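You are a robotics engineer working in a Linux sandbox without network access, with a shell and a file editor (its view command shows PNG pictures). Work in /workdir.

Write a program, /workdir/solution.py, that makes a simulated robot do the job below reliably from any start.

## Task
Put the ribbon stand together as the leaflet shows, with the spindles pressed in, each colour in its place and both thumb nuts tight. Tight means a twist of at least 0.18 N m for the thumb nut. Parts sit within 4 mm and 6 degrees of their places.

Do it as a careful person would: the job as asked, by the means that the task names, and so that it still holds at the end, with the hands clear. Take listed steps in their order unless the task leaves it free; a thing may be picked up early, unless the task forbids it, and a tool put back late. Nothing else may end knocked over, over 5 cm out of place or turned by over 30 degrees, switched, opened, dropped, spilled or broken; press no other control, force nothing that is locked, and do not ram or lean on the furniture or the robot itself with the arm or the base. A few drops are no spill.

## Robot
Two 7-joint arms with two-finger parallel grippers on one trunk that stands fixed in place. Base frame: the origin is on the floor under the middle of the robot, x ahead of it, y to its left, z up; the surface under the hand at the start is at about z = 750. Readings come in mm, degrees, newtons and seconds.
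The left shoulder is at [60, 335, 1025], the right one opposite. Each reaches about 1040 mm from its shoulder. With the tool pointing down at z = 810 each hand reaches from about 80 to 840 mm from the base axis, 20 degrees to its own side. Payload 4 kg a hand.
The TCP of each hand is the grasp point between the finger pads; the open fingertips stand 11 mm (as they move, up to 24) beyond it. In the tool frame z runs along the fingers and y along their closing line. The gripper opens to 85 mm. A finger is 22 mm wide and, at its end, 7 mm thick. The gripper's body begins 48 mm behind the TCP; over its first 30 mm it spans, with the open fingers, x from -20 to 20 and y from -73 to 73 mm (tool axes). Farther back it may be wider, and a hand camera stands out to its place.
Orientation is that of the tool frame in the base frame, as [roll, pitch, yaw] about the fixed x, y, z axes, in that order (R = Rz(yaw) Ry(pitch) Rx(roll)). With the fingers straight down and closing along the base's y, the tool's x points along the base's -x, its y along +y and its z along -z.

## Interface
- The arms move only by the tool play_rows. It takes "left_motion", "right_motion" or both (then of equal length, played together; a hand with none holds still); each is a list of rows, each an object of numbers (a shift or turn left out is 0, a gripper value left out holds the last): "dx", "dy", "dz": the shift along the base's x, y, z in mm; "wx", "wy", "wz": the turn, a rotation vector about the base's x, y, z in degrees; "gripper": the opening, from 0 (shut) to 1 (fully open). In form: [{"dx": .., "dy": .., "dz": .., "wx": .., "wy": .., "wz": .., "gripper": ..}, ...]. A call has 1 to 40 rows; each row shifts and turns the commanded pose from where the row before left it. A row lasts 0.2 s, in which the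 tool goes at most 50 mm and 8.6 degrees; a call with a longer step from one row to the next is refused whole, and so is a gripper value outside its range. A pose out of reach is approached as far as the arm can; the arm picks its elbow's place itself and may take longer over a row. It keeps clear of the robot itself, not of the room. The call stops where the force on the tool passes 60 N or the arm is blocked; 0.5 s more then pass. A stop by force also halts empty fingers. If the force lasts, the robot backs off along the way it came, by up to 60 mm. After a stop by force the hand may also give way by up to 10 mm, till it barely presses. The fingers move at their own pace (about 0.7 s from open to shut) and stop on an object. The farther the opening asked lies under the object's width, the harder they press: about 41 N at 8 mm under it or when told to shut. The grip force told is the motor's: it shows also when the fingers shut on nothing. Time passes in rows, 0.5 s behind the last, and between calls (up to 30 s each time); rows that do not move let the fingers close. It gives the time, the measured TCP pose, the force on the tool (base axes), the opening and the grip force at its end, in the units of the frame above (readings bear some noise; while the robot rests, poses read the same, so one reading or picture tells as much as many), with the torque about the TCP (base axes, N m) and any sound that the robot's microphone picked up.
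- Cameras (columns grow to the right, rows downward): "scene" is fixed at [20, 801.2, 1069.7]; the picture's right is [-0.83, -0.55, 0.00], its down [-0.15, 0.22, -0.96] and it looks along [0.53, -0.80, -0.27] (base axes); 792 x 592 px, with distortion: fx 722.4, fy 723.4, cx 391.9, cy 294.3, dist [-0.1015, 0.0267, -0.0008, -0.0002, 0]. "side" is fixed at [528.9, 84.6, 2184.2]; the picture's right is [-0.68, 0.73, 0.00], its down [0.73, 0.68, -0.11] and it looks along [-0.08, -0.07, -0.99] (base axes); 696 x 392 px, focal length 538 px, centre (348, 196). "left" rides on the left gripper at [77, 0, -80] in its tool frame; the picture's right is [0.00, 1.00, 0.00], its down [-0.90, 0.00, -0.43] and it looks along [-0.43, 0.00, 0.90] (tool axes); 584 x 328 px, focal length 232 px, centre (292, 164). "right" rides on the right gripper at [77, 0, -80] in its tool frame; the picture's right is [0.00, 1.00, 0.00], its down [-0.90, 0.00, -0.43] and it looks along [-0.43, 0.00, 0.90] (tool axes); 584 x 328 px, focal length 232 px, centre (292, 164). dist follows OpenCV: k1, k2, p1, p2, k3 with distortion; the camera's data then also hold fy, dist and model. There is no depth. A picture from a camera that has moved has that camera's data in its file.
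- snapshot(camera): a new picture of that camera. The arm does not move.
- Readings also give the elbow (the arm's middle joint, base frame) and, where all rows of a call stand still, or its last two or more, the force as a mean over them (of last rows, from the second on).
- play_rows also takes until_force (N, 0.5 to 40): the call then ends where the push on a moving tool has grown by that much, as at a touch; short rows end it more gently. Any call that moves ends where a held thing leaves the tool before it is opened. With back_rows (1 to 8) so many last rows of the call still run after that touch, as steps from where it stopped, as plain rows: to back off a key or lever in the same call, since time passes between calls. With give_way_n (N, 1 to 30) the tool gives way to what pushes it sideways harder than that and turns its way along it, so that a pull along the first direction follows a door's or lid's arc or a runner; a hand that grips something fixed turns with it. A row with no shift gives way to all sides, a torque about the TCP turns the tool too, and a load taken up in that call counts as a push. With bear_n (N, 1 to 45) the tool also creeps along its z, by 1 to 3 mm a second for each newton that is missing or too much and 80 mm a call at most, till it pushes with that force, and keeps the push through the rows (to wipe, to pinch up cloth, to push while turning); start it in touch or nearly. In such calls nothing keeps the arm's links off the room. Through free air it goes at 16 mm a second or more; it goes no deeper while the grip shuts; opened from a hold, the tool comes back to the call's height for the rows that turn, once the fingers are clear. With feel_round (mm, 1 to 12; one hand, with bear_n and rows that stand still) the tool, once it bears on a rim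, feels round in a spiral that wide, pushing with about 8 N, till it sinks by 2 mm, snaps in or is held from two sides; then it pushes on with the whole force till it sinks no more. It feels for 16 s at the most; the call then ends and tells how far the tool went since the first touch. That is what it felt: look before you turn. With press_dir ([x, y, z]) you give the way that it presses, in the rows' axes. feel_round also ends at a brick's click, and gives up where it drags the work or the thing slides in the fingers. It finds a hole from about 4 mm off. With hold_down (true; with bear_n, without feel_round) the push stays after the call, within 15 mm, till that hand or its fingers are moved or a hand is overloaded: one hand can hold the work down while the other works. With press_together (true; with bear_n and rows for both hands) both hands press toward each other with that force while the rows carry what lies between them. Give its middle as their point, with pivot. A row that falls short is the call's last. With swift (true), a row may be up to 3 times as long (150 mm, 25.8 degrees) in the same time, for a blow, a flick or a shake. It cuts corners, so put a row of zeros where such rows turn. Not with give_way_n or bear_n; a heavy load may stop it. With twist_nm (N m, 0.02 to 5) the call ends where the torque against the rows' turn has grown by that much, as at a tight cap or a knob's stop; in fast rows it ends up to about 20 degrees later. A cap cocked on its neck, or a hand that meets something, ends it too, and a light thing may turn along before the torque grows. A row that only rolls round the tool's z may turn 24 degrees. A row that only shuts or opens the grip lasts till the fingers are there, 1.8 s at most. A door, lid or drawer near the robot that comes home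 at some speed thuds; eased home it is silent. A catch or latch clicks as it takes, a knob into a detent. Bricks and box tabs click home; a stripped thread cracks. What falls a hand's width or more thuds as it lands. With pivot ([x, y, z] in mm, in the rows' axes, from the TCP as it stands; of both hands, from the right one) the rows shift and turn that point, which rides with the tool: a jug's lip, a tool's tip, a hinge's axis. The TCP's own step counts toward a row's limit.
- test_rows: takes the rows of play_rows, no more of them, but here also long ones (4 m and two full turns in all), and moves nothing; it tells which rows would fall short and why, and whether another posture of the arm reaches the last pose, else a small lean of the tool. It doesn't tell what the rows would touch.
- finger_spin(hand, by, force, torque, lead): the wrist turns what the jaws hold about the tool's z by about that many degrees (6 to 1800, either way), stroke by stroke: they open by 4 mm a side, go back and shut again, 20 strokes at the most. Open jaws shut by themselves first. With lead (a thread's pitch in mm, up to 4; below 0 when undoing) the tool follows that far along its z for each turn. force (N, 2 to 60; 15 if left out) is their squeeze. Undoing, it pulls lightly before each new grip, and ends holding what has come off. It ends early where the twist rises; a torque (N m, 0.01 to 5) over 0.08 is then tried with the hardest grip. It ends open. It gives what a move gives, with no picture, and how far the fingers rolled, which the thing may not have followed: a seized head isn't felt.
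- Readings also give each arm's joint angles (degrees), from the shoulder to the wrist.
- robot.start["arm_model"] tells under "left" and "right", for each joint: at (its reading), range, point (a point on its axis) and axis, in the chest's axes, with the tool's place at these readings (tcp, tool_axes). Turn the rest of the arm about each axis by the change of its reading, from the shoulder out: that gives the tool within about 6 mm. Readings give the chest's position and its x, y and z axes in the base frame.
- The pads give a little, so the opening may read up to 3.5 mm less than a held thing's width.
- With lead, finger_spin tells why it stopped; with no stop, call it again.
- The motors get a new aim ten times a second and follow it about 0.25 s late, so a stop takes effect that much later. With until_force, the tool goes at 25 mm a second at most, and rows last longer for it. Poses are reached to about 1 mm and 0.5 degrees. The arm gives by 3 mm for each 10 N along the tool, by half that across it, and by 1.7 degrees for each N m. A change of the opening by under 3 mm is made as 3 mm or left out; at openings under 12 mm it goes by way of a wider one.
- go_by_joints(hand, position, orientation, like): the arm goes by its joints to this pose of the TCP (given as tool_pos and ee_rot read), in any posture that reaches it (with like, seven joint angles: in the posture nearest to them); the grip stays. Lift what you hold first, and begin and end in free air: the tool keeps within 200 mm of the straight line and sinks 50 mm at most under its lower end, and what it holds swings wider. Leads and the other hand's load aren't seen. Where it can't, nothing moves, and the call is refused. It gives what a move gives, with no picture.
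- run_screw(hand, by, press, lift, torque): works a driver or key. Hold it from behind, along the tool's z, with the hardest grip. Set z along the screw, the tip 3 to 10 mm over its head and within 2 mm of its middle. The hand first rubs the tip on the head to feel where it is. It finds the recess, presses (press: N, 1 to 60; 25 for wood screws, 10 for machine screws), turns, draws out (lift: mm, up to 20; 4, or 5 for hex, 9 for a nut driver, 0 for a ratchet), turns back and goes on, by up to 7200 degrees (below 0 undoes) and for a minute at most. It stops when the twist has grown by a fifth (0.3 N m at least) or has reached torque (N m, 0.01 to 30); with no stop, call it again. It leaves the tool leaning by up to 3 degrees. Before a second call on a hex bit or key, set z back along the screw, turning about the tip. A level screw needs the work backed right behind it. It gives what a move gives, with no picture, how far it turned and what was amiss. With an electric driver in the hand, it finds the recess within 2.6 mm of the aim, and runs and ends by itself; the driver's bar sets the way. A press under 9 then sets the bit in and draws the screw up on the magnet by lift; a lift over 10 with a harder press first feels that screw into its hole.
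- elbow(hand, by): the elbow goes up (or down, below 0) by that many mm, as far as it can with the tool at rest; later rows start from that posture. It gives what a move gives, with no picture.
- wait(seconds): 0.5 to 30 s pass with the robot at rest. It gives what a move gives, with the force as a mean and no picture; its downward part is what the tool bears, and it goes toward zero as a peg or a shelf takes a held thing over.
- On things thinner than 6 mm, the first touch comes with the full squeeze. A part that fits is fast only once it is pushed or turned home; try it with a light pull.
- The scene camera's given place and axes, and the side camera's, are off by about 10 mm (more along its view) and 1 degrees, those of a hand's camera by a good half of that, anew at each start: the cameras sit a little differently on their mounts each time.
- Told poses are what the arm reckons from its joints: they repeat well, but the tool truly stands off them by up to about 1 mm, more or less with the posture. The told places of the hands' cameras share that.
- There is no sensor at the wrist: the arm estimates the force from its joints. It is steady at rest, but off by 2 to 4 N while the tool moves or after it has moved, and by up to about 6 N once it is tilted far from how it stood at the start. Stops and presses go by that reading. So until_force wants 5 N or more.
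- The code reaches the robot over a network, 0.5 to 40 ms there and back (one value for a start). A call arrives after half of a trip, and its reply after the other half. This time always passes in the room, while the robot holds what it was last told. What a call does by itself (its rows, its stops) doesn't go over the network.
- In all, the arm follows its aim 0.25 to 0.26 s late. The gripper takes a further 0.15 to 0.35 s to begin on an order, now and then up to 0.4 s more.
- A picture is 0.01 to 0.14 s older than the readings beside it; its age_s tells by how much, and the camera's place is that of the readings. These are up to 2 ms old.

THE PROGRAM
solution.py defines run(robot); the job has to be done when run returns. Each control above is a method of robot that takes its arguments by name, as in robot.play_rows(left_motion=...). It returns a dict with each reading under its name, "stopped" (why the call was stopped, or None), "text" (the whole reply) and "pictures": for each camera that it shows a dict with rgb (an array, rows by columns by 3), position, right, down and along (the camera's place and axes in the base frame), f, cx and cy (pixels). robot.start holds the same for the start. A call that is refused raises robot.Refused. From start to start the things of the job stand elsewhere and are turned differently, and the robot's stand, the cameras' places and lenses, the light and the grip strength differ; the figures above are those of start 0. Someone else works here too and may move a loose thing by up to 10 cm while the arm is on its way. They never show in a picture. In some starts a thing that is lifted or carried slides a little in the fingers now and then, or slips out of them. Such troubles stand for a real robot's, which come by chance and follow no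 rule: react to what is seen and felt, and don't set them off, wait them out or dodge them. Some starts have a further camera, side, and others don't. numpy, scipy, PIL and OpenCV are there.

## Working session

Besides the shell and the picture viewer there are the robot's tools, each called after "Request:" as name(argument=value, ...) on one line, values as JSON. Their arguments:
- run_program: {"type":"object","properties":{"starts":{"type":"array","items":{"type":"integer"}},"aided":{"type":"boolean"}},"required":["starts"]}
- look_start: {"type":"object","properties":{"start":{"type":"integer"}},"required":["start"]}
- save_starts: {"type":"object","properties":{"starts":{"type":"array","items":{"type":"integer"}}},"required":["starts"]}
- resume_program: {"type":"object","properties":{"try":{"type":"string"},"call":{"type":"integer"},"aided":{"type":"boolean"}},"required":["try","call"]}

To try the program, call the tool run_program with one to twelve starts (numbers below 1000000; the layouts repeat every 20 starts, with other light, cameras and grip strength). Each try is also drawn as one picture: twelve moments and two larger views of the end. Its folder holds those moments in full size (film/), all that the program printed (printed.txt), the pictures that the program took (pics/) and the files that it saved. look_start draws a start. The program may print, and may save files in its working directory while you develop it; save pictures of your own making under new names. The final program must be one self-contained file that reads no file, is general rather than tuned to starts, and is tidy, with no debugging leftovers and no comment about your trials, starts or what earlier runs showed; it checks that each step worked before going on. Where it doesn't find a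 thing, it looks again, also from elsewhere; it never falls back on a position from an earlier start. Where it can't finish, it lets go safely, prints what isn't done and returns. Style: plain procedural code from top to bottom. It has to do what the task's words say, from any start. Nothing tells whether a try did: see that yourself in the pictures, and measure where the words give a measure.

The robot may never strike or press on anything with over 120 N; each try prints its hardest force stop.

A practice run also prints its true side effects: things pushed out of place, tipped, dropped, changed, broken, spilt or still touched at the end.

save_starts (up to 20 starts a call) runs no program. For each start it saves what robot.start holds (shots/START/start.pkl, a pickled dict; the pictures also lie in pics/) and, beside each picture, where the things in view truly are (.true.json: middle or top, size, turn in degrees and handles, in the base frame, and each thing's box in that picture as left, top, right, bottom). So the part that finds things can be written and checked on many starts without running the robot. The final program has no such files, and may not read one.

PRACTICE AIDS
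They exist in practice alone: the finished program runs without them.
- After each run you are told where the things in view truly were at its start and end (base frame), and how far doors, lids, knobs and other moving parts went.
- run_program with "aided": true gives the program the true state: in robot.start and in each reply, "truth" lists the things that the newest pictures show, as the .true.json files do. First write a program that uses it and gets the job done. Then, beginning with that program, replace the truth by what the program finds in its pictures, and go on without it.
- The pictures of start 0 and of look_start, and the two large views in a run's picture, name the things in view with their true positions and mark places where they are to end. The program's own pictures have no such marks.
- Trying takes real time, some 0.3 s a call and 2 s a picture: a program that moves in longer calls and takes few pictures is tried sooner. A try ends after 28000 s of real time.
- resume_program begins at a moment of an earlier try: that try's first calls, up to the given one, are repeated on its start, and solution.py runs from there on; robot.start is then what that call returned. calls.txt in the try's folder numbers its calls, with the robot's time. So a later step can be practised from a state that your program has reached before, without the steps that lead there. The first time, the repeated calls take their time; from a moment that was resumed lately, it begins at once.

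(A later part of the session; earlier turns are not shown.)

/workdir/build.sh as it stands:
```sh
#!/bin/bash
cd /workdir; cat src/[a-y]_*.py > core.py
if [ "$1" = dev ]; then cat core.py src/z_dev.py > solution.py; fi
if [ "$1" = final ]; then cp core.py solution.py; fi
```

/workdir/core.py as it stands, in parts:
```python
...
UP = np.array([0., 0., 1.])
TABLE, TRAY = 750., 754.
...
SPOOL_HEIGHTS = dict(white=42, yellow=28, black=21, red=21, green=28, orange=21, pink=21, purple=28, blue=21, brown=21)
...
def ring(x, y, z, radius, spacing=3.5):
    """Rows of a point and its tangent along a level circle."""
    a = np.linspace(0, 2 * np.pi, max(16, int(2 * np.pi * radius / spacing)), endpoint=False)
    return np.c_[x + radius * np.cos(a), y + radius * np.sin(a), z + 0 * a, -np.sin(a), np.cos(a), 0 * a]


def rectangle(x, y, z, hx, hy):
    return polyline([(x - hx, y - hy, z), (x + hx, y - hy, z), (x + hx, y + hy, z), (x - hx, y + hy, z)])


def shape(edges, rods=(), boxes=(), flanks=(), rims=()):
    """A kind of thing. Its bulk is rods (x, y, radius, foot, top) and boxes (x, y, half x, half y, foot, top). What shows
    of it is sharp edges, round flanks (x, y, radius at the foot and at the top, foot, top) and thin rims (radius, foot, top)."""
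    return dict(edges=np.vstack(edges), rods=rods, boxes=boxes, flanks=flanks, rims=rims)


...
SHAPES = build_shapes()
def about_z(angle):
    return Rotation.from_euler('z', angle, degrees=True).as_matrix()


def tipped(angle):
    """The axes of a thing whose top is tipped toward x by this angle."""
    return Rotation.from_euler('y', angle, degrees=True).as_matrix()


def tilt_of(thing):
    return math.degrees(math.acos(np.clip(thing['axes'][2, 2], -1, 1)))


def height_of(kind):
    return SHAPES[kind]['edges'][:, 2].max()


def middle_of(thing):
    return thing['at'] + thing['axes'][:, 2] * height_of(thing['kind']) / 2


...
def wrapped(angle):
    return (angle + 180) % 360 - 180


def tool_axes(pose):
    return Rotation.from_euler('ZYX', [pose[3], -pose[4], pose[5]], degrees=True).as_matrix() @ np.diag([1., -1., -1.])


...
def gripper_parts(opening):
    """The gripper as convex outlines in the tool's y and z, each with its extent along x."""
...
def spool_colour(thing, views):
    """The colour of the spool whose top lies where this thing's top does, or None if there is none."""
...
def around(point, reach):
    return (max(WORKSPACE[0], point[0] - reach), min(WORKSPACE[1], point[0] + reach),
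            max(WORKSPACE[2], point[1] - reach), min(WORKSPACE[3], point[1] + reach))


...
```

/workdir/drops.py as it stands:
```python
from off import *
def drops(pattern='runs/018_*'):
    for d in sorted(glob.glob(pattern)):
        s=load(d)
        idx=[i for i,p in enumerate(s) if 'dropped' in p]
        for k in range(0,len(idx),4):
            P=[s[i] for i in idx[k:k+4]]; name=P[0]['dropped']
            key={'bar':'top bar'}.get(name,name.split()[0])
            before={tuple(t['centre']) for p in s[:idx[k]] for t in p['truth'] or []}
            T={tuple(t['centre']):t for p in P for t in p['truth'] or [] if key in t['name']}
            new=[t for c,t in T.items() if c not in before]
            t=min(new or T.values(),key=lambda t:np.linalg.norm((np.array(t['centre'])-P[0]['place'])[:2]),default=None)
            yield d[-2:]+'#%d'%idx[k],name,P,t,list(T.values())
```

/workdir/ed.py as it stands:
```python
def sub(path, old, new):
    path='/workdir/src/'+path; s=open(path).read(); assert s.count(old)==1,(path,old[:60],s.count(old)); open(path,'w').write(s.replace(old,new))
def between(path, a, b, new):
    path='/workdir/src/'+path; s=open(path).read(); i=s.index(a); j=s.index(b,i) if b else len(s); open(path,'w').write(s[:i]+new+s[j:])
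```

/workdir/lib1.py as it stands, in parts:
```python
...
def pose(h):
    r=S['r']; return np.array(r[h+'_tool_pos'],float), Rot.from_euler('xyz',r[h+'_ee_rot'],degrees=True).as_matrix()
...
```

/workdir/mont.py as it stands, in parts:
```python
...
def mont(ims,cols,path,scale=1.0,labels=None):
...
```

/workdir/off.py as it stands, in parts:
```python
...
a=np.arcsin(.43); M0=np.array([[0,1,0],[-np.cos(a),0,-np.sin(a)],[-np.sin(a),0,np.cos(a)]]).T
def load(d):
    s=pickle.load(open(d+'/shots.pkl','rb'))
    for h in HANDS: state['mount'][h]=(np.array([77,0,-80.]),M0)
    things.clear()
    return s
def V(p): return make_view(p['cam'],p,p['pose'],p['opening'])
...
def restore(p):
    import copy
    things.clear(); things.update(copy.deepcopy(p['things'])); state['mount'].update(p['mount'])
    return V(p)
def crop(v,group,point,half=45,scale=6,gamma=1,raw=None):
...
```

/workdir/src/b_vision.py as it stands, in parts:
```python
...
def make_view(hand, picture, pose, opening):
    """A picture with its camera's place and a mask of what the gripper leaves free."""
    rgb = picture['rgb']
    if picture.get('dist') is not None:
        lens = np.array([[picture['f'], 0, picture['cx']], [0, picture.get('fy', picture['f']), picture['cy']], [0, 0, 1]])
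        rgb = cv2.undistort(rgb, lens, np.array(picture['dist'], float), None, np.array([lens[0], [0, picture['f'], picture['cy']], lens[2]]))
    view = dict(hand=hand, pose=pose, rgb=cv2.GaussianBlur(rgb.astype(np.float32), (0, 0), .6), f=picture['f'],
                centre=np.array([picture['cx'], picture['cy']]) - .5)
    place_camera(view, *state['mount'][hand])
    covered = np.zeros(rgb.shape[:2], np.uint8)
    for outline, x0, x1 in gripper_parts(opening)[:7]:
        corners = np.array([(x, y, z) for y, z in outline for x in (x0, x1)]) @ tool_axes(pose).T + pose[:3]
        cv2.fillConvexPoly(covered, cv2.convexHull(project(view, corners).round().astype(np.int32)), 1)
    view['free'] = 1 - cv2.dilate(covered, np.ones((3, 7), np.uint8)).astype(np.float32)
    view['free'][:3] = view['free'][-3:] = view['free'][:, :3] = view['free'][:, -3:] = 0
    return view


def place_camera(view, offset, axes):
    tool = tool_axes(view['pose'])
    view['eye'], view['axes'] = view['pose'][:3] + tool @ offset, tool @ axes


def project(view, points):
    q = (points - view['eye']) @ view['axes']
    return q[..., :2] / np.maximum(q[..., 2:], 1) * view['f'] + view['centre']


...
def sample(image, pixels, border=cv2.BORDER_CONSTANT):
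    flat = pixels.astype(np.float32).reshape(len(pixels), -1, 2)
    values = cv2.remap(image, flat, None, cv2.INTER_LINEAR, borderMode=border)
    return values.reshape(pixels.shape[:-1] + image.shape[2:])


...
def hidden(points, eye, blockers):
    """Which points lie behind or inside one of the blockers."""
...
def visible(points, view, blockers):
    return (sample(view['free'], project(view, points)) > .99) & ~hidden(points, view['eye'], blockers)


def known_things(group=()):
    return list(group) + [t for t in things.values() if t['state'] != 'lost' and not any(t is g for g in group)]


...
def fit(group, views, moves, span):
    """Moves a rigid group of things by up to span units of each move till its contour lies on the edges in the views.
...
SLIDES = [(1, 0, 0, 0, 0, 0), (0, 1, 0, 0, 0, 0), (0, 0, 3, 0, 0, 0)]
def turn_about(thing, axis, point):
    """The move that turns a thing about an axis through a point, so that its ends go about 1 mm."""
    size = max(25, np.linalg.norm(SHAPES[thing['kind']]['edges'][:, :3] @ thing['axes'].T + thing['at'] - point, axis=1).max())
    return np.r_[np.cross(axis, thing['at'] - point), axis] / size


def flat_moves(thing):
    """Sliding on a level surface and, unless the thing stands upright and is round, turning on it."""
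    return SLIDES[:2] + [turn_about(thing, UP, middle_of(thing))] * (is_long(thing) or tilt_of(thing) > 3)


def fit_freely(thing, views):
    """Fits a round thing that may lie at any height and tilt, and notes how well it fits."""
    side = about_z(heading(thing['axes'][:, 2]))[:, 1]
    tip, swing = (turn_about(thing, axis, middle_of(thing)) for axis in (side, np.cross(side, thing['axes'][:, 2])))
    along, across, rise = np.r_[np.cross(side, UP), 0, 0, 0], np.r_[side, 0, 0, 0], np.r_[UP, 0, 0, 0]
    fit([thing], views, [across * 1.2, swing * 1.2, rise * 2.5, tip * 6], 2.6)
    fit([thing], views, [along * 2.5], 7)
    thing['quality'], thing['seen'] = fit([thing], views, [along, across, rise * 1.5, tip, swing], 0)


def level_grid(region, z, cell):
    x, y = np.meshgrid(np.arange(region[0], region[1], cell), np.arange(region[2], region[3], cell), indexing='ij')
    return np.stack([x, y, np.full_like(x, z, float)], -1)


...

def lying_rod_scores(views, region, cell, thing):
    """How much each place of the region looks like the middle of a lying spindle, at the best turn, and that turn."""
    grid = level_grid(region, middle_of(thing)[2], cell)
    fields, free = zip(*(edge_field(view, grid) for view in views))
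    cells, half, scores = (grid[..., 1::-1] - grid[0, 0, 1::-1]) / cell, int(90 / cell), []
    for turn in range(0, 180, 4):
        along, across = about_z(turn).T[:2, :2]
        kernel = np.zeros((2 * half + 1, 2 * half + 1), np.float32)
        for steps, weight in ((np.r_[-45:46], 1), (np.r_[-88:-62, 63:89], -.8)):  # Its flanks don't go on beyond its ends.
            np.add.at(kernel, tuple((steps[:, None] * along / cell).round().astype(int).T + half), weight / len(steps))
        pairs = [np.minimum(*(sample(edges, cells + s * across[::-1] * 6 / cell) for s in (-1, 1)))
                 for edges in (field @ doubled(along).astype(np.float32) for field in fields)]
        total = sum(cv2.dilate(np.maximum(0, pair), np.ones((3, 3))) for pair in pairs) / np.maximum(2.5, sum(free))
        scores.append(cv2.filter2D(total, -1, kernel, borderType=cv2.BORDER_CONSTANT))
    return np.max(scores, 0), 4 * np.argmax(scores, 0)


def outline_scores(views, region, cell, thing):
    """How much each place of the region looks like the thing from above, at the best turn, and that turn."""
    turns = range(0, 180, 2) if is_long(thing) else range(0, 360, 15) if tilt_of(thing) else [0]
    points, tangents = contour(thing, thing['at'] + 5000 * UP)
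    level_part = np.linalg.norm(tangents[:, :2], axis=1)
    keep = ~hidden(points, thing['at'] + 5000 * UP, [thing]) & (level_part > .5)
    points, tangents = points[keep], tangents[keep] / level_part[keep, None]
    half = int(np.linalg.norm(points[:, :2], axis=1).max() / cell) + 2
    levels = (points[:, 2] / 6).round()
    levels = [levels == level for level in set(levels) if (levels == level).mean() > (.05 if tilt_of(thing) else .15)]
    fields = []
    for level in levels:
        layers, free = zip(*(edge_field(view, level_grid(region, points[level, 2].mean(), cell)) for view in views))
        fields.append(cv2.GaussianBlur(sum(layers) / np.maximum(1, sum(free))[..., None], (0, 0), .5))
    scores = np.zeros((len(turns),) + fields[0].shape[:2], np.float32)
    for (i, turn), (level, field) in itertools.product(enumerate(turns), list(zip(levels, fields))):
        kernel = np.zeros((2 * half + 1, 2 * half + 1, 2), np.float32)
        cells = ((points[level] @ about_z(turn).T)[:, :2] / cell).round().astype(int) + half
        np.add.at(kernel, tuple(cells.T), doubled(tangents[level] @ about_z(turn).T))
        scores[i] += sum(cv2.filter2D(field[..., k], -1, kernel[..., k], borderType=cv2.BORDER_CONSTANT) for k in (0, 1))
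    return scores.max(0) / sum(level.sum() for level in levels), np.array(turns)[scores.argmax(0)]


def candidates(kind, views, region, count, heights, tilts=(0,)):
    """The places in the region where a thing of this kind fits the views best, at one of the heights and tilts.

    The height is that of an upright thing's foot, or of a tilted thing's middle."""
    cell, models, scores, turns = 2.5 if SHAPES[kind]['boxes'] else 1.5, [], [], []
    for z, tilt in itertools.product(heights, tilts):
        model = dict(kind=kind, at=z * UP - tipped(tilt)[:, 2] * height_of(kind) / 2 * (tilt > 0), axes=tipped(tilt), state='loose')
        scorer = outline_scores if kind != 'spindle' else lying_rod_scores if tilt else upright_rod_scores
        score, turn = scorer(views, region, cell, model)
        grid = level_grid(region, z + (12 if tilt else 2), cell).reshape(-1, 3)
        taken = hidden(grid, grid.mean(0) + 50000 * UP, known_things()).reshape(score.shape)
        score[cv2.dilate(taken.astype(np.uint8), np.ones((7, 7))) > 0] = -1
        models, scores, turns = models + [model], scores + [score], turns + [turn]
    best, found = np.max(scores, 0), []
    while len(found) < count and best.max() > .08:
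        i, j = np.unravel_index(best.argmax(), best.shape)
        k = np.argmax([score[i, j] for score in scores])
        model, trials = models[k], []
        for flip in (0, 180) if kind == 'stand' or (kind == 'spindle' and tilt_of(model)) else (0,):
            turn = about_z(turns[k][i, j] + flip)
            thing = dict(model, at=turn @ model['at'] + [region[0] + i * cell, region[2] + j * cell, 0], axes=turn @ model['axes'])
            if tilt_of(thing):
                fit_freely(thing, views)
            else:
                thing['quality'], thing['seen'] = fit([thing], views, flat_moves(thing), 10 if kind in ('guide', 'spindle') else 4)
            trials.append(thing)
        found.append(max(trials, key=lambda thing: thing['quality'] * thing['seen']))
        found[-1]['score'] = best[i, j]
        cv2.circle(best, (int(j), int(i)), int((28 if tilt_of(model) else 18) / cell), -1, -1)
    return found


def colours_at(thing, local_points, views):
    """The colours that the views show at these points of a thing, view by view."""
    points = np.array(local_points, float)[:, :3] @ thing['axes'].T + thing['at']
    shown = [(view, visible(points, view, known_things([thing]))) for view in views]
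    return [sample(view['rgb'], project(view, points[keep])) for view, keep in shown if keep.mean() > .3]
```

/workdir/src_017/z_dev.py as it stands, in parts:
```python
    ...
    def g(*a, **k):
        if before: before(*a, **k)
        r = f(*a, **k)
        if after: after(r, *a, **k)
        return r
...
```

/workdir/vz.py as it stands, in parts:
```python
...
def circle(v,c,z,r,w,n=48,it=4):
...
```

View /workdir/v/a.png

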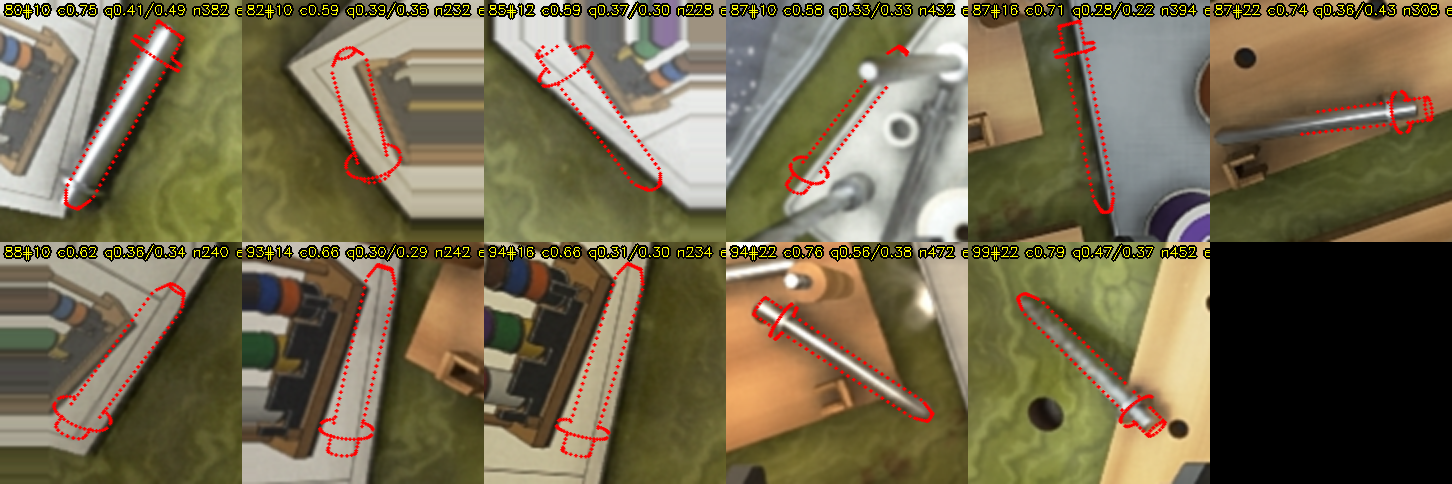

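```bash
cd /workdir && python3 - <<'E'
from ed import *
between('b_vision.py','def lying_rod_scores(','def outline_scores(','')
sub('b_vision.py','''    covered = np.zeros(rgb.shape[:2], np.uint8)
    for outline, x0, x1 in gripper_parts(opening)[:7]:
        corners = np.array([(x, y, z) for y, z in outline for x in (x0, x1)]) @ tool_axes(pose).T + pose[:3]
        cv2.fillConvexPoly(covered, cv2.convexHull(project(view, corners).round().astype(np.int32)), 1)
    view['free'] = 1 - cv2.dilate(covered, np.ones((3, 7), np.uint8)).astype(np.float32)
''','''    fingers = [np.array([(x, y, z) for y, z in outline for x in (x0, x1)]) @ tool_axes(pose).T + pose[:3]
               for outline, x0, x1 in gripper_parts(opening)[:7]]
    view['free'] = cv2.erode(left_free(view, fingers), np.ones((3, 7), np.uint8))
''')
sub('b_vision.py','''def place_camera(''','''def left_free(view, solids):
    """A mask of the picture without these convex solids, each given by points."""
    free = np.ones(view['rgb'].shape[:2], np.float32)
    for points in solids:
        if ((points - view['eye']) @ view['axes'][:, 2]).min() > 1:
            cv2.fillConvexPoly(free, cv2.convexHull(project(view, points).round().astype(np.int32)), 0)
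    return free


def place_camera(''')
between('b_vision.py','def candidates(','def colours_at(','''def candidates(kind, views, region, count, heights, tilts=(0,)):
    """The places in the region where a thing of this kind fits the views best, at one of the heights and tilts.

    The height is that of an upright thing's foot, or of a tilted thing's middle."""
    cell, models, scores, turns = 2.5 if SHAPES[kind]['boxes'] else 1.5, [], [], []
    for z, tilt in itertools.product(heights, tilts):
        model = dict(kind=kind, at=z * UP - tipped(tilt)[:, 2] * height_of(kind) / 2 * (tilt > 0), axes=tipped(tilt), state='loose')
        score, turn = (upright_rod_scores if kind == 'spindle' else outline_scores)(views, region, cell, model)
        grid = level_grid(region, z + (12 if tilt else 2), cell).reshape(-1, 3)
        taken = hidden(grid, grid.mean(0) + 50000 * UP, known_things()).reshape(score.shape)
        score[cv2.dilate(taken.astype(np.uint8), np.ones((7, 7))) > 0] = -1
        models, scores, turns = models + [model], scores + [score], turns + [turn]
    best, found = np.max(scores, 0), []
    while len(found) < count and best.max() > .08:
        i, j = np.unravel_index(best.argmax(), best.shape)
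        k = np.argmax([score[i, j] for score in scores])
        trials = []
        for flip in (0, 180) if kind == 'stand' else (0,):
            turn = about_z(turns[k][i, j] + flip)
            thing = dict(models[k], at=turn @ models[k]['at'] + [region[0] + i * cell, region[2] + j * cell, 0], axes=turn @ models[k]['axes'])
            if tilt_of(thing):
                fit_freely(thing, views, 4)
            else:
                thing['quality'], thing['seen'] = fit([thing], views, flat_moves(thing), 10 if kind in ('guide', 'spindle') else 4)
            trials.append(dict(thing, score=best[i, j]))
        found += trials
        cv2.circle(best, (int(j), int(i)), int(18 / cell), -1, -1)
    return found


def tones(view):
    """A view as lightness, yellowness and a mask of what neither the gripper nor a known thing on the table covers."""
    solids = []
    for thing in known_things():
        form = SHAPES[thing['kind']]
        parts = [[ring(x, y, z, radius) for z in ends] for x, y, radius, *ends in form['rods']]
        parts += [[rectangle(x, y, z, hx, hy) for z in ends] for x, y, hx, hy, *ends in form['boxes'][thing['kind'] == 'stand':]]
        solids += [np.vstack(part)[:, :3] @ thing['axes'].T + thing['at'] for part in parts]
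    rgb = view['rgb'] + 12
    light = rgb.mean(2)
    return np.dstack([2 * np.log(light), 2.5 * (rgb[..., :2].mean(2) - rgb[..., 2]) / light, view['free'] * left_free(view, solids)])


def rod_contrast(views, rods, spacing):
    """How much each rod (its middle, and its heading and slope in degrees) stands out as a grey band of a spindle's size."""
    turn, slope = np.radians(rods[:, 3:].T)
    axis = np.c_[np.cos(turn) * np.cos(slope), np.sin(turn) * np.cos(slope), np.sin(slope)]
    stations, total, seen = np.arange(spacing / 2 - 72, 72, spacing), 0, 0
    for view in views:
        across = np.cross(axis, rods[:, :3] - view['eye'])
        across = project(view, rods[:, :3] + across / np.linalg.norm(across, axis=1, keepdims=True)) - project(view, rods[:, :3])
        line = project(view, rods[:, None, :3] + stations[:, None] * axis[:, None])
        light, yellow, free = sample(view['tones'], line[:, :, None] + np.c_[[-10, -3.5, 0, 3.5, 10]] * across[:, None, None]).T
        sides = [np.minimum(1, np.abs(light[1:4] - light[k]) * np.clip(1.6 - yellow[k], .3, 1) + np.maximum(0, yellow[k] - yellow[1:4]))
                 for k in (0, 4)]
        grey, alike = np.clip(2 - 1.6 * np.abs(yellow[1:4].mean(0)), 0, 1), np.clip(1.2 - .7 * np.abs(yellow[0] - yellow[4]), .4, 1)
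        shown = free.min(0) > .9
        total, seen = total + np.mean(sides, 1).min(0) * grey * alike * shown, seen + shown
    return np.where(np.abs(stations) < 60, 1, -1) @ (total / np.maximum(seen, 2.5)) * spacing / 120


def lying_spindles(views, region):
    """The places in the region where a lying spindle fits the views best."""
    views, dice, found = [dict(view, tones=tones(view)) for view in views], np.random.default_rng(0), []
    rods = dice.uniform([region[0], region[2], TABLE + 7, 0, -8], [region[1], region[3], TABLE + 35, 180, 8], (200000, 5))
    scores = np.concatenate([rod_contrast(views, some, 12) for some in np.split(rods, 20)])
    for _ in range(14):
        rod = rods[scores.argmax()]
        scores[(np.linalg.norm((rods - rod)[:, :2], axis=1) < 35) & (np.abs(wrapped(2 * (rods - rod)[:, 3])) < 40)] = -1
        spread = dice.normal(size=(500, 5)) * [14, 3, 8, 4, 9]
        trials = rod + np.c_[spread[:, :3] @ about_z(rod[3]).T, spread[:, 3:]]
        for _ in range(6):
            best = trials[np.argsort(-rod_contrast(views, trials, 4))[:40]]
            trials = dice.multivariate_normal(best.mean(0), 1.6 * np.cov(best.T), 250)
        rod = best.mean(0)
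        for flip in (0, 180):
            axes = about_z(rod[3]) @ tipped(90 - rod[4] + flip)
            found.append(dict(kind='spindle', at=rod[:3] - axes[:, 2] * height_of('spindle') / 2, axes=axes, state='loose'))
            fit(found[-1:], views, [np.r_[axes[:, 2], 0, 0, 0]], 10)
            fit_freely(found[-1], views, 0)
    return found


''')
between('b_vision.py','def fit_freely(','def level_grid(','''def fit_freely(thing, views, span):
    """Fits a round thing that may lie at any height and tilt, and notes how well it fits."""
    for reach in (span, span / 2) * (span > 0) + (0,):
        tips = [turn_about(thing, axis, middle_of(thing)) for axis in thing['axes'].T[:2]]
        rise = [(0, 0, 1.5, 0, 0, 0)]
        if reach:
            fit([thing], views, rise + tips, reach)
            fit([thing], views, rise + SLIDES[:2], reach)
    thing['quality'], thing['seen'] = fit([thing], views, rise + SLIDES[:2] + tips, 0)


''')
E
./build.sh && cat > t59.py <<'E'
from drops import *
L=pickle.load(open('lying.pkl','rb'))
for tag,name,P,t,T in drops():
    if 'spindle' in name and t['tilt']>10:
        restore(P[0]); vs=[V(p) for p in P]; t0=time.time()
        res=[]
        for k,x in enumerate(lying_spindles(vs,around(P[0]['place'],170))):
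                e=min(max(np.linalg.norm(x['at']-y['at']),np.linalg.norm(middle_of(x)-middle_of(y))) for g,y in L.items() if g[:2]==tag[:2] and g<=tag)
                res.append((x['quality'],x['seen'],e,k//2))
        res.sort(key=lambda r:-r[0]*r[1]**.3)
        f=lambda r:f"q{r[0]:.2f} n{r[1]} e{r[2]:.0f} #{r[3]}"
        print(tag,f'{time.time()-t0:.0f}s',f(res[0]),'BAD',' | '.join([f(r) for r in res if r[2]>20][:3]))
E
python3 t59.py; cat > t64.py <<'E'
from drops import *
ims=[];lab=[]
for tag,name,P,t,T in drops():
    if name in SPOOL_HEIGHTS and 5<t['tilt']<175 or 'nut' in name:
        restore(P[0]); vs=[V(p) for p in P]; c=np.array(t['centre']) if t else np.r_[P[0]['place'][:2],760]
        vs=sorted(zip(vs,P),key=lambda v:-visible(c+np.array([[0,0,0],[40,0,0],[-40,0,0],[0,40,0],[0,-40,0]]),v[0],[]).sum())
        for v,p in vs[:1]:
            ims.append(crop(v,[],c,half=50 if t else 120,scale=2.4 if t else 1,raw=p['rgb'])); lab.append(f"{tag} {name} t{t and t['tilt']}")
mont(ims,5,'v/a.png',1,lab)
E
python3 t64.py
```

```text
80#10 5s q0.55 n322 e3 #6 BAD q0.46 n384 e119 #6 | q0.45 n373 e119 #0 | q0.41 n378 e127 #2
82#10 5s q0.58 n418 e4 #1 BAD q0.45 n446 e118 #0 | q0.40 n441 e119 #1 | q0.36 n469 e111 #12
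85#12 5s q0.51 n433 e22 #10 BAD q0.51 n433 e22 #10 | q0.50 n436 e26 #0 | q0.48 n389 e118 #10
87#10 5s q0.52 n430 e0 #2 BAD q0.40 n428 e118 #2 | q0.38 n453 e21 #6 | q0.36 n422 e118 #4
87#16 5s q0.69 n468 e0 #2 BAD q0.45 n453 e119 #4 | q0.43 n451 e128 #0 | q0.41 n458 e129 #2
87#22 5s q0.66 n377 e1 #6 BAD q0.47 n294 e120 #6 | q0.35 n475 e120 #3 | q0.35 n474 e120 #9
88#10 5s q0.50 n475 e0 #1 BAD q0.38 n453 e200 #7 | q0.38 n389 e71 #13 | q0.36 n455 e151 #7
93#14 6s q0.61 n467 e0 #2 BAD q0.39 n468 e118 #2 | q0.39 n449 e131 #0 | q0.38 n444 e130 #1
94#16 5s q0.73 n469 e0 #1 BAD q0.47 n454 e128 #0 | q0.47 n454 e128 #1 | q0.46 n454 e128 #2
94#22 5s q0.58 n452 e0 #3 BAD q0.57 n472 e92 #2 | q0.56 n472 e92 #4 | q0.56 n472 e92 #1
99#22 5s q0.57 n478 e0 #2 BAD q0.39 n479 e120 #0 | q0.38 n480 e119 #2 | q0.38 n477 e119 #1
```

View /workdir/v/a.png

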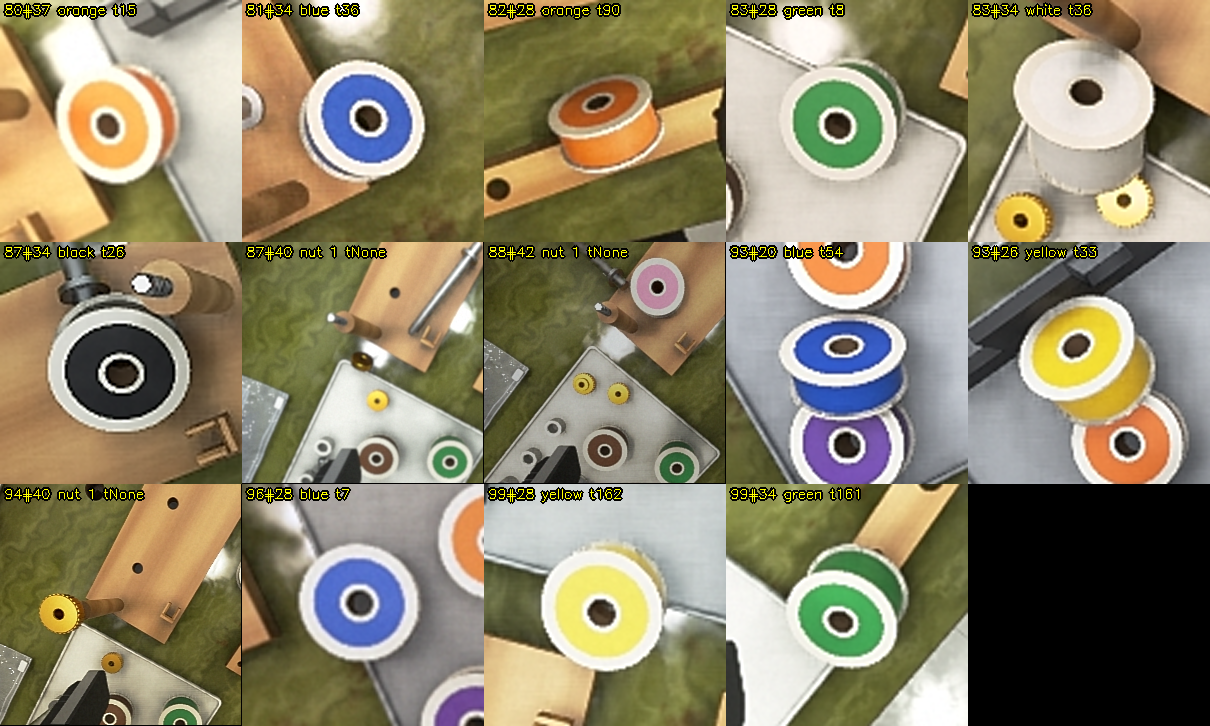

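```bash
cd /workdir && cat > t65.py <<'E'
from drops import *
out={}
for tag,name,P,t,T in drops():
    if name in SPOOL_HEIGHTS and (5<t['tilt']<175 or t['foot_top_z'][0]>760):
        restore(P[0]); vs=[V(p) for p in P]; t0=time.time(); h=SPOOL_HEIGHTS[name]
        C=candidates(name,vs,around(P[0]['place'],170),6,TRAY+h/2+np.array([5,15,25]),(10,28,46,64))
        res=[(x['quality'],x['seen'],np.linalg.norm(middle_of(x)-t['centre']),k,tilt_of(x),spool_colour(x,vs),x) for k,x in enumerate(C)]
        res.sort(key=lambda r:-r[0])
        f=lambda r:f"q{r[0]:.2f} n{r[1]} e{r[2]:.0f} #{r[3]} t{r[4]:.0f} {r[5]}"
        print(tag,name,t['tilt'],f'{time.time()-t0:.0f}s',' | '.join(f(r) for r in res[:3]))
        if res[0][2]<4: out[tag]=res[0][6]
pickle.dump(out,open('tilted.pkl','wb'))
E
python3 t65.py
```

```text
80#37 orange 15 17s q0.89 n95 e135 #2 t8 None | q0.83 n470 e1 #0 t15 orange | q0.80 n108 e187 #1 t4 None
81#28 yellow 0 16s q0.92 n480 e1 #0 t0 yellow | q0.60 n236 e201 #3 t68 None | q0.60 n244 e177 #1 t68 None
81#34 blue 36 16s q0.93 n480 e127 #0 t0 yellow | q0.92 n109 e163 #3 t1 None | q0.91 n480 e0 #1 t35 blue
82#28 orange 90 16s q0.89 n124 e335 #2 t63 None | q0.84 n342 e247 #1 t1 blue | q0.80 n62 e163 #0 t16 None
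82#34 brown 0 16s q0.90 n476 e1 #0 t1 brown | q0.79 n122 e207 #1 t9 None | q0.54 n309 e81 #5 t67 None
83#28 green 8 16s q0.94 n480 e1 #0 t7 green | q0.81 n83 e104 #2 t17 None | q0.76 n84 e127 #1 t17 None
83#34 white 36 10s q0.94 n256 e1 #0 t36 white | q0.44 n228 e123 #2 t38 green | q0.42 n227 e115 #3 t23 green
85#36 black 0 16s q0.93 n108 e211 #1 t2 None | q0.92 n474 e0 #0 t0 black | q0.50 n145 e156 #5 t61 None
87#34 black 26 16s q0.97 n89 e204 #1 t1 None | q0.93 n480 e1 #0 t25 black | q0.59 n224 e120 #2 t68 None
88#28 orange 0 16s q0.96 n480 e1 #0 t0 orange | q0.96 n358 e210 #1 t1 purple | q0.54 n153 e219 #2 t64 None
88#36 pink 0 15s q0.90 n360 e211 #1 t1 green | q0.88 n478 e1 #0 t0 pink | q0.88 n296 e164 #2 t0 orange
93#20 blue 54 16s q0.94 n94 e161 #2 t0 None | q0.93 n62 e58 #0 t6 None | q0.86 n477 e2 #1 t53 blue
93#26 yellow 33 16s q0.95 n445 e2 #0 t32 yellow | q0.93 n429 e100 #1 t53 blue | q0.83 n60 e186 #2 t27 None
96#28 blue 7 17s q0.94 n102 e74 #1 t8 None | q0.92 n480 e1 #0 t6 blue | q0.90 n60 e87 #2 t10 None
99#28 yellow 162 18s q0.94 n91 e99 #1 t2 None | q0.91 n480 e2 #0 t17 yellow | q0.86 n49 e106 #2 t30 None
99#34 green 161 19s q0.90 n437 e1 #0 t18 green | q0.80 n128 e156 #5 t8 None | q0.66 n241 e185 #4 t62 None
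```

```bash
cd /workdir && ls && cat build.sh && wc -l src/*.py && cat src/a_geom.py
```

```text
build.sh
cal0.pkl
col.pkl
core.py
drops.py
ed.py
exp_drop.py
exp_long.py
lg.sh
lib0.py
lib1.py
lying.pkl
mont.py
mot.py
off.py
p1.py
p2.py
p3.py
pics
runs
sec.sh
shots
solution.py
src
src_015
src_017
start0
t1.py
t10.py
t11.py
t12.py
t13.py
t14.py
t15.py
t16.py
t17.py
t18.py
t19.py
t2.py
t20.py
t21.py
t22.py
t23.py
t24.py
t25.py
t26.py
t27.py
t28.py
t29.py
t3.py
t30.py
t31.py
t32.py
t33.py
t34.py
t35.py
t36.py
t37.py
t38.py
t39.py
t4.py
t40.py
t41.py
t42.py
t43.py
t44.py
t5.py
t50.py
t51.py
t52.py
t53.py
t54.py
t55.py
t56.py
t57.py
t58.py
t59.py
t6.py
t60.py
t61.py
t62.py
t63.py
t64.py
t65.py
t7.py
t8.py
t9.py
tilted.pkl
tr.py
v
vz.py
#!/bin/bash
cd /workdir; cat src/[a-y]_*.py > core.py
if [ "$1" = dev ]; then cat core.py src/z_dev.py > solution.py; fi
if [ "$1" = final ]; then cp core.py solution.py; fi
  147 src/a_geom.py
  345 src/b_vision.py
  204 src/c_find.py
  166 src/d_move.py
  114 src/e_plan.py
  371 src/f_job.py
   68 src/z_dev.py
 1415 total
"""Puts the ribbon stand together with two arms and their hand cameras.

Lengths are in mm, angles in degrees. A hand's pose is [x, y, z, yaw, lean, roll]: yaw is the side its camera is
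on, and lean tips the fingers toward that side. A thing is a dict with its kind, the middle of its foot (at), its
axes and its state (loose, lost, held or placed).
"""
import colorsys
import itertools
import math

import cv2
import numpy as np
from scipy.optimize import least_squares
from scipy.spatial.transform import Rotation

HANDS = ('left', 'right')
UP = np.array([0., 0., 1.])
TABLE, TRAY = 750., 754.
WORKSPACE = (260, 900, -540, 680)

# The stand's x points from the guide to the spindles, its y to the leaflet's left.
BASE_TOP, POST_TOP, STUD_TOP = 20.5, 115., 137.
SPINDLE_X, SPINDLE_YS, POST_YS, GUIDE_X, CHANNEL_YS = 18., (82., 0., -82.), (132., -132.), -42., (105.3, -105.3)
SPINDLE_FOOT, COLLAR_TOP = 7., 24.
STACKS = (('white', 'red', 'pink'), ('yellow', 'green', 'purple'), ('black', 'orange', 'blue', 'brown'))
SPOOL_HEIGHTS = dict(white=42, yellow=28, black=21, red=21, green=28, orange=21, pink=21, purple=28, blue=21, brown=21)

state = {'aim': {}, 'mount': {}, 'working': None, 'snaps': 0}
things = {}


# ---------------------------------------------------------------- shapes

def polyline(corners, spacing=4.):
    """Rows of a point and its tangent along a closed polygon."""
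    corners = np.array(corners, float)
    rows = []
    for a, b in zip(corners, np.roll(corners, -1, 0)):
        length = np.linalg.norm(b - a)
        n = max(1, int(length / spacing))
        rows += [np.r_[a + (b - a) * (i + .5) / n, (b - a) / length] for i in range(n)]
    return np.array(rows)


def ring(x, y, z, radius, spacing=3.5):
    """Rows of a point and its tangent along a level circle."""
    a = np.linspace(0, 2 * np.pi, max(16, int(2 * np.pi * radius / spacing)), endpoint=False)
    return np.c_[x + radius * np.cos(a), y + radius * np.sin(a), z + 0 * a, -np.sin(a), np.cos(a), 0 * a]


def rectangle(x, y, z, hx, hy):
    return polyline([(x - hx, y - hy, z), (x + hx, y - hy, z), (x + hx, y + hy, z), (x - hx, y + hy, z)])


def shape(edges, rods=(), boxes=(), flanks=(), rims=()):
    """A kind of thing. Its bulk is rods (x, y, radius, foot, top) and boxes (x, y, half x, half y, foot, top). What shows
    of it is sharp edges, round flanks (x, y, radius at the foot and at the top, foot, top) and thin rims (radius, foot, top)."""
    return dict(edges=np.vstack(edges), rods=rods, boxes=boxes, flanks=flanks, rims=rims)


def build_shapes():
    posts = [(SPINDLE_X, y, radius, foot, top) for y in POST_YS for radius, foot, top in ((8, BASE_TOP, POST_TOP), (3, POST_TOP, STUD_TOP))]
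    comb = [(-110, 0), (-110, 40)]
    for y in (-82, 0, 82):
        comb += [(y - 13, 40), (y - 13, 16), (y + 13, 16), (y + 13, 40)]
    comb += [(110, 40), (110, 0)]
    shapes = dict(
        stand=shape([rectangle(0, 0, BASE_TOP, 55, 145)] + [ring(SPINDLE_X, y, BASE_TOP, 6.2) for y in SPINDLE_YS]
                    + [ring(SPINDLE_X, y, POST_TOP, 8) for y in POST_YS] + [rectangle(GUIDE_X, y, 34, 8.2, 9.2) for y in CHANNEL_YS],
                    rods=posts, boxes=[(0, 0, 55, 145, 0, BASE_TOP)] + [(GUIDE_X, y, 8.2, 9.2, BASE_TOP, 34) for y in CHANNEL_YS],
                    flanks=[(x, y, radius, radius, foot, top) for x, y, radius, foot, top in posts]),
        spindle=shape([ring(0, 0, 0, 6), ring(0, 0, 119, 3)],
                      rods=[(0, 0, 6, 0, 110), (0, 0, 4.5, 110, 114), (0, 0, 3, 114, 119), (0, 0, 11, 14, 17)],
                      flanks=[(0, 0, 6, 6, 0, 14), (0, 0, 6, 6, 17, 110), (0, 0, 6, 3, 110, 119)], rims=[(11, 14, 17)]),
        guide=shape([polyline([(x, y, z) for y, z in comb]) for x in (-4, 4)]
                    + [[(x, y, z, 1, 0, 0) for y, z in comb for x in np.arange(-2.5, 3)]],
                    boxes=[(0, 0, 4, 110, 0, 16)] + [(0, y, 4, half, 14, 40) for y, half in ((-102.5, 7.5), (-41, 28), (41, 28), (102.5, 7.5))]),
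        bar=shape([rectangle(0, 0, 12, 14, 145)] + [ring(0, y, 12, 7) for y in SPINDLE_YS] + [ring(0, y, 12, 3.6) for y in POST_YS],
                  boxes=[(0, 0, 14, 145, 0, 12)]),
        nut=shape([ring(0, 0, 14.3, 3.6), ring(0, 0, 14.3, 13)], rods=[(0, 0, 13, 6, 14.3), (0, 0, 6, 0, 6)]),
        cup=shape([ring(0, 0, 14, 10)], rods=[(0, 0, 10, 0, 14)]))
    for colour, height in SPOOL_HEIGHTS.items():
        radii = (6.4, 28) if colour == 'white' else (6.4, 9.2, 21.6, 28)
        shapes[colour] = shape([ring(0, 0, height, radius) for radius in radii], rods=[(0, 0, 28, 0, height)])
    return shapes


SHAPES = build_shapes()


def about_z(angle):
    return Rotation.from_euler('z', angle, degrees=True).as_matrix()


def tipped(angle):
    """The axes of a thing whose top is tipped toward x by this angle."""
    return Rotation.from_euler('y', angle, degrees=True).as_matrix()


def tilt_of(thing):
    return math.degrees(math.acos(np.clip(thing['axes'][2, 2], -1, 1)))


def height_of(kind):
    return SHAPES[kind]['edges'][:, 2].max()


def middle_of(thing):
    return thing['at'] + thing['axes'][:, 2] * height_of(thing['kind']) / 2


def is_long(thing):
    return bool(SHAPES[thing['kind']]['boxes'])


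def heading(vector):
    return math.degrees(math.atan2(vector[1], vector[0]))


def wrapped(angle):
    return (angle + 180) % 360 - 180


def tool_axes(pose):
    return Rotation.from_euler('ZYX', [pose[3], -pose[4], pose[5]], degrees=True).as_matrix() @ np.diag([1., -1., -1.])


def fingertip(opening):
    """How far the fingertips stand beyond the TCP."""
    return math.sqrt(57.15 ** 2 - (opening / 2 - 5.5) ** 2) - 32.9


def gripper_parts(opening):
    """The gripper as convex outlines in the tool's y and z, each with its extent along x."""
    pad, tip = opening / 2, fingertip(opening)
    swing = math.radians(34) - math.asin((pad - 5.5) / 57.15)
    knuckle_y, knuckle_z = 30.6 + 31.8 * math.cos(swing), -83 + 31.8 * math.sin(swing)
    finger = [(pad, tip), (pad + 7, tip), (pad + 12, tip - 5), (pad + 30, tip - 48), (pad, tip - 38)]
    outer = [(pad + 1, tip - 38), (pad + 14, tip - 38), (pad + 30, tip - 48), (knuckle_y + 6, knuckle_z + 4),
             (knuckle_y + 4, knuckle_z - 7), (26, -90)]
    inner = [(pad + 2, tip - 39), (pad + 14, tip - 41), (pad + 14, tip - 49), (18, -82), (6, -82), (6, -72)]
    parts = [([(side * y, z) for y, z in outline], -half, half)
             for side in (-1, 1) for outline, half in ((finger, 11), (outer, 13), (inner, 20))]
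    for half_y, z0, z1, x0, x1 in ((22, -48, -80, -20, 20), (40, -76, -200, -40, 40), (28, -74, -120, -60, -28),
                                   (46, -68, -115, 40, 100)):
        parts.append(([(-half_y, z0), (half_y, z0), (half_y, z1), (-half_y, z1)], x0, x1))
    return parts
```

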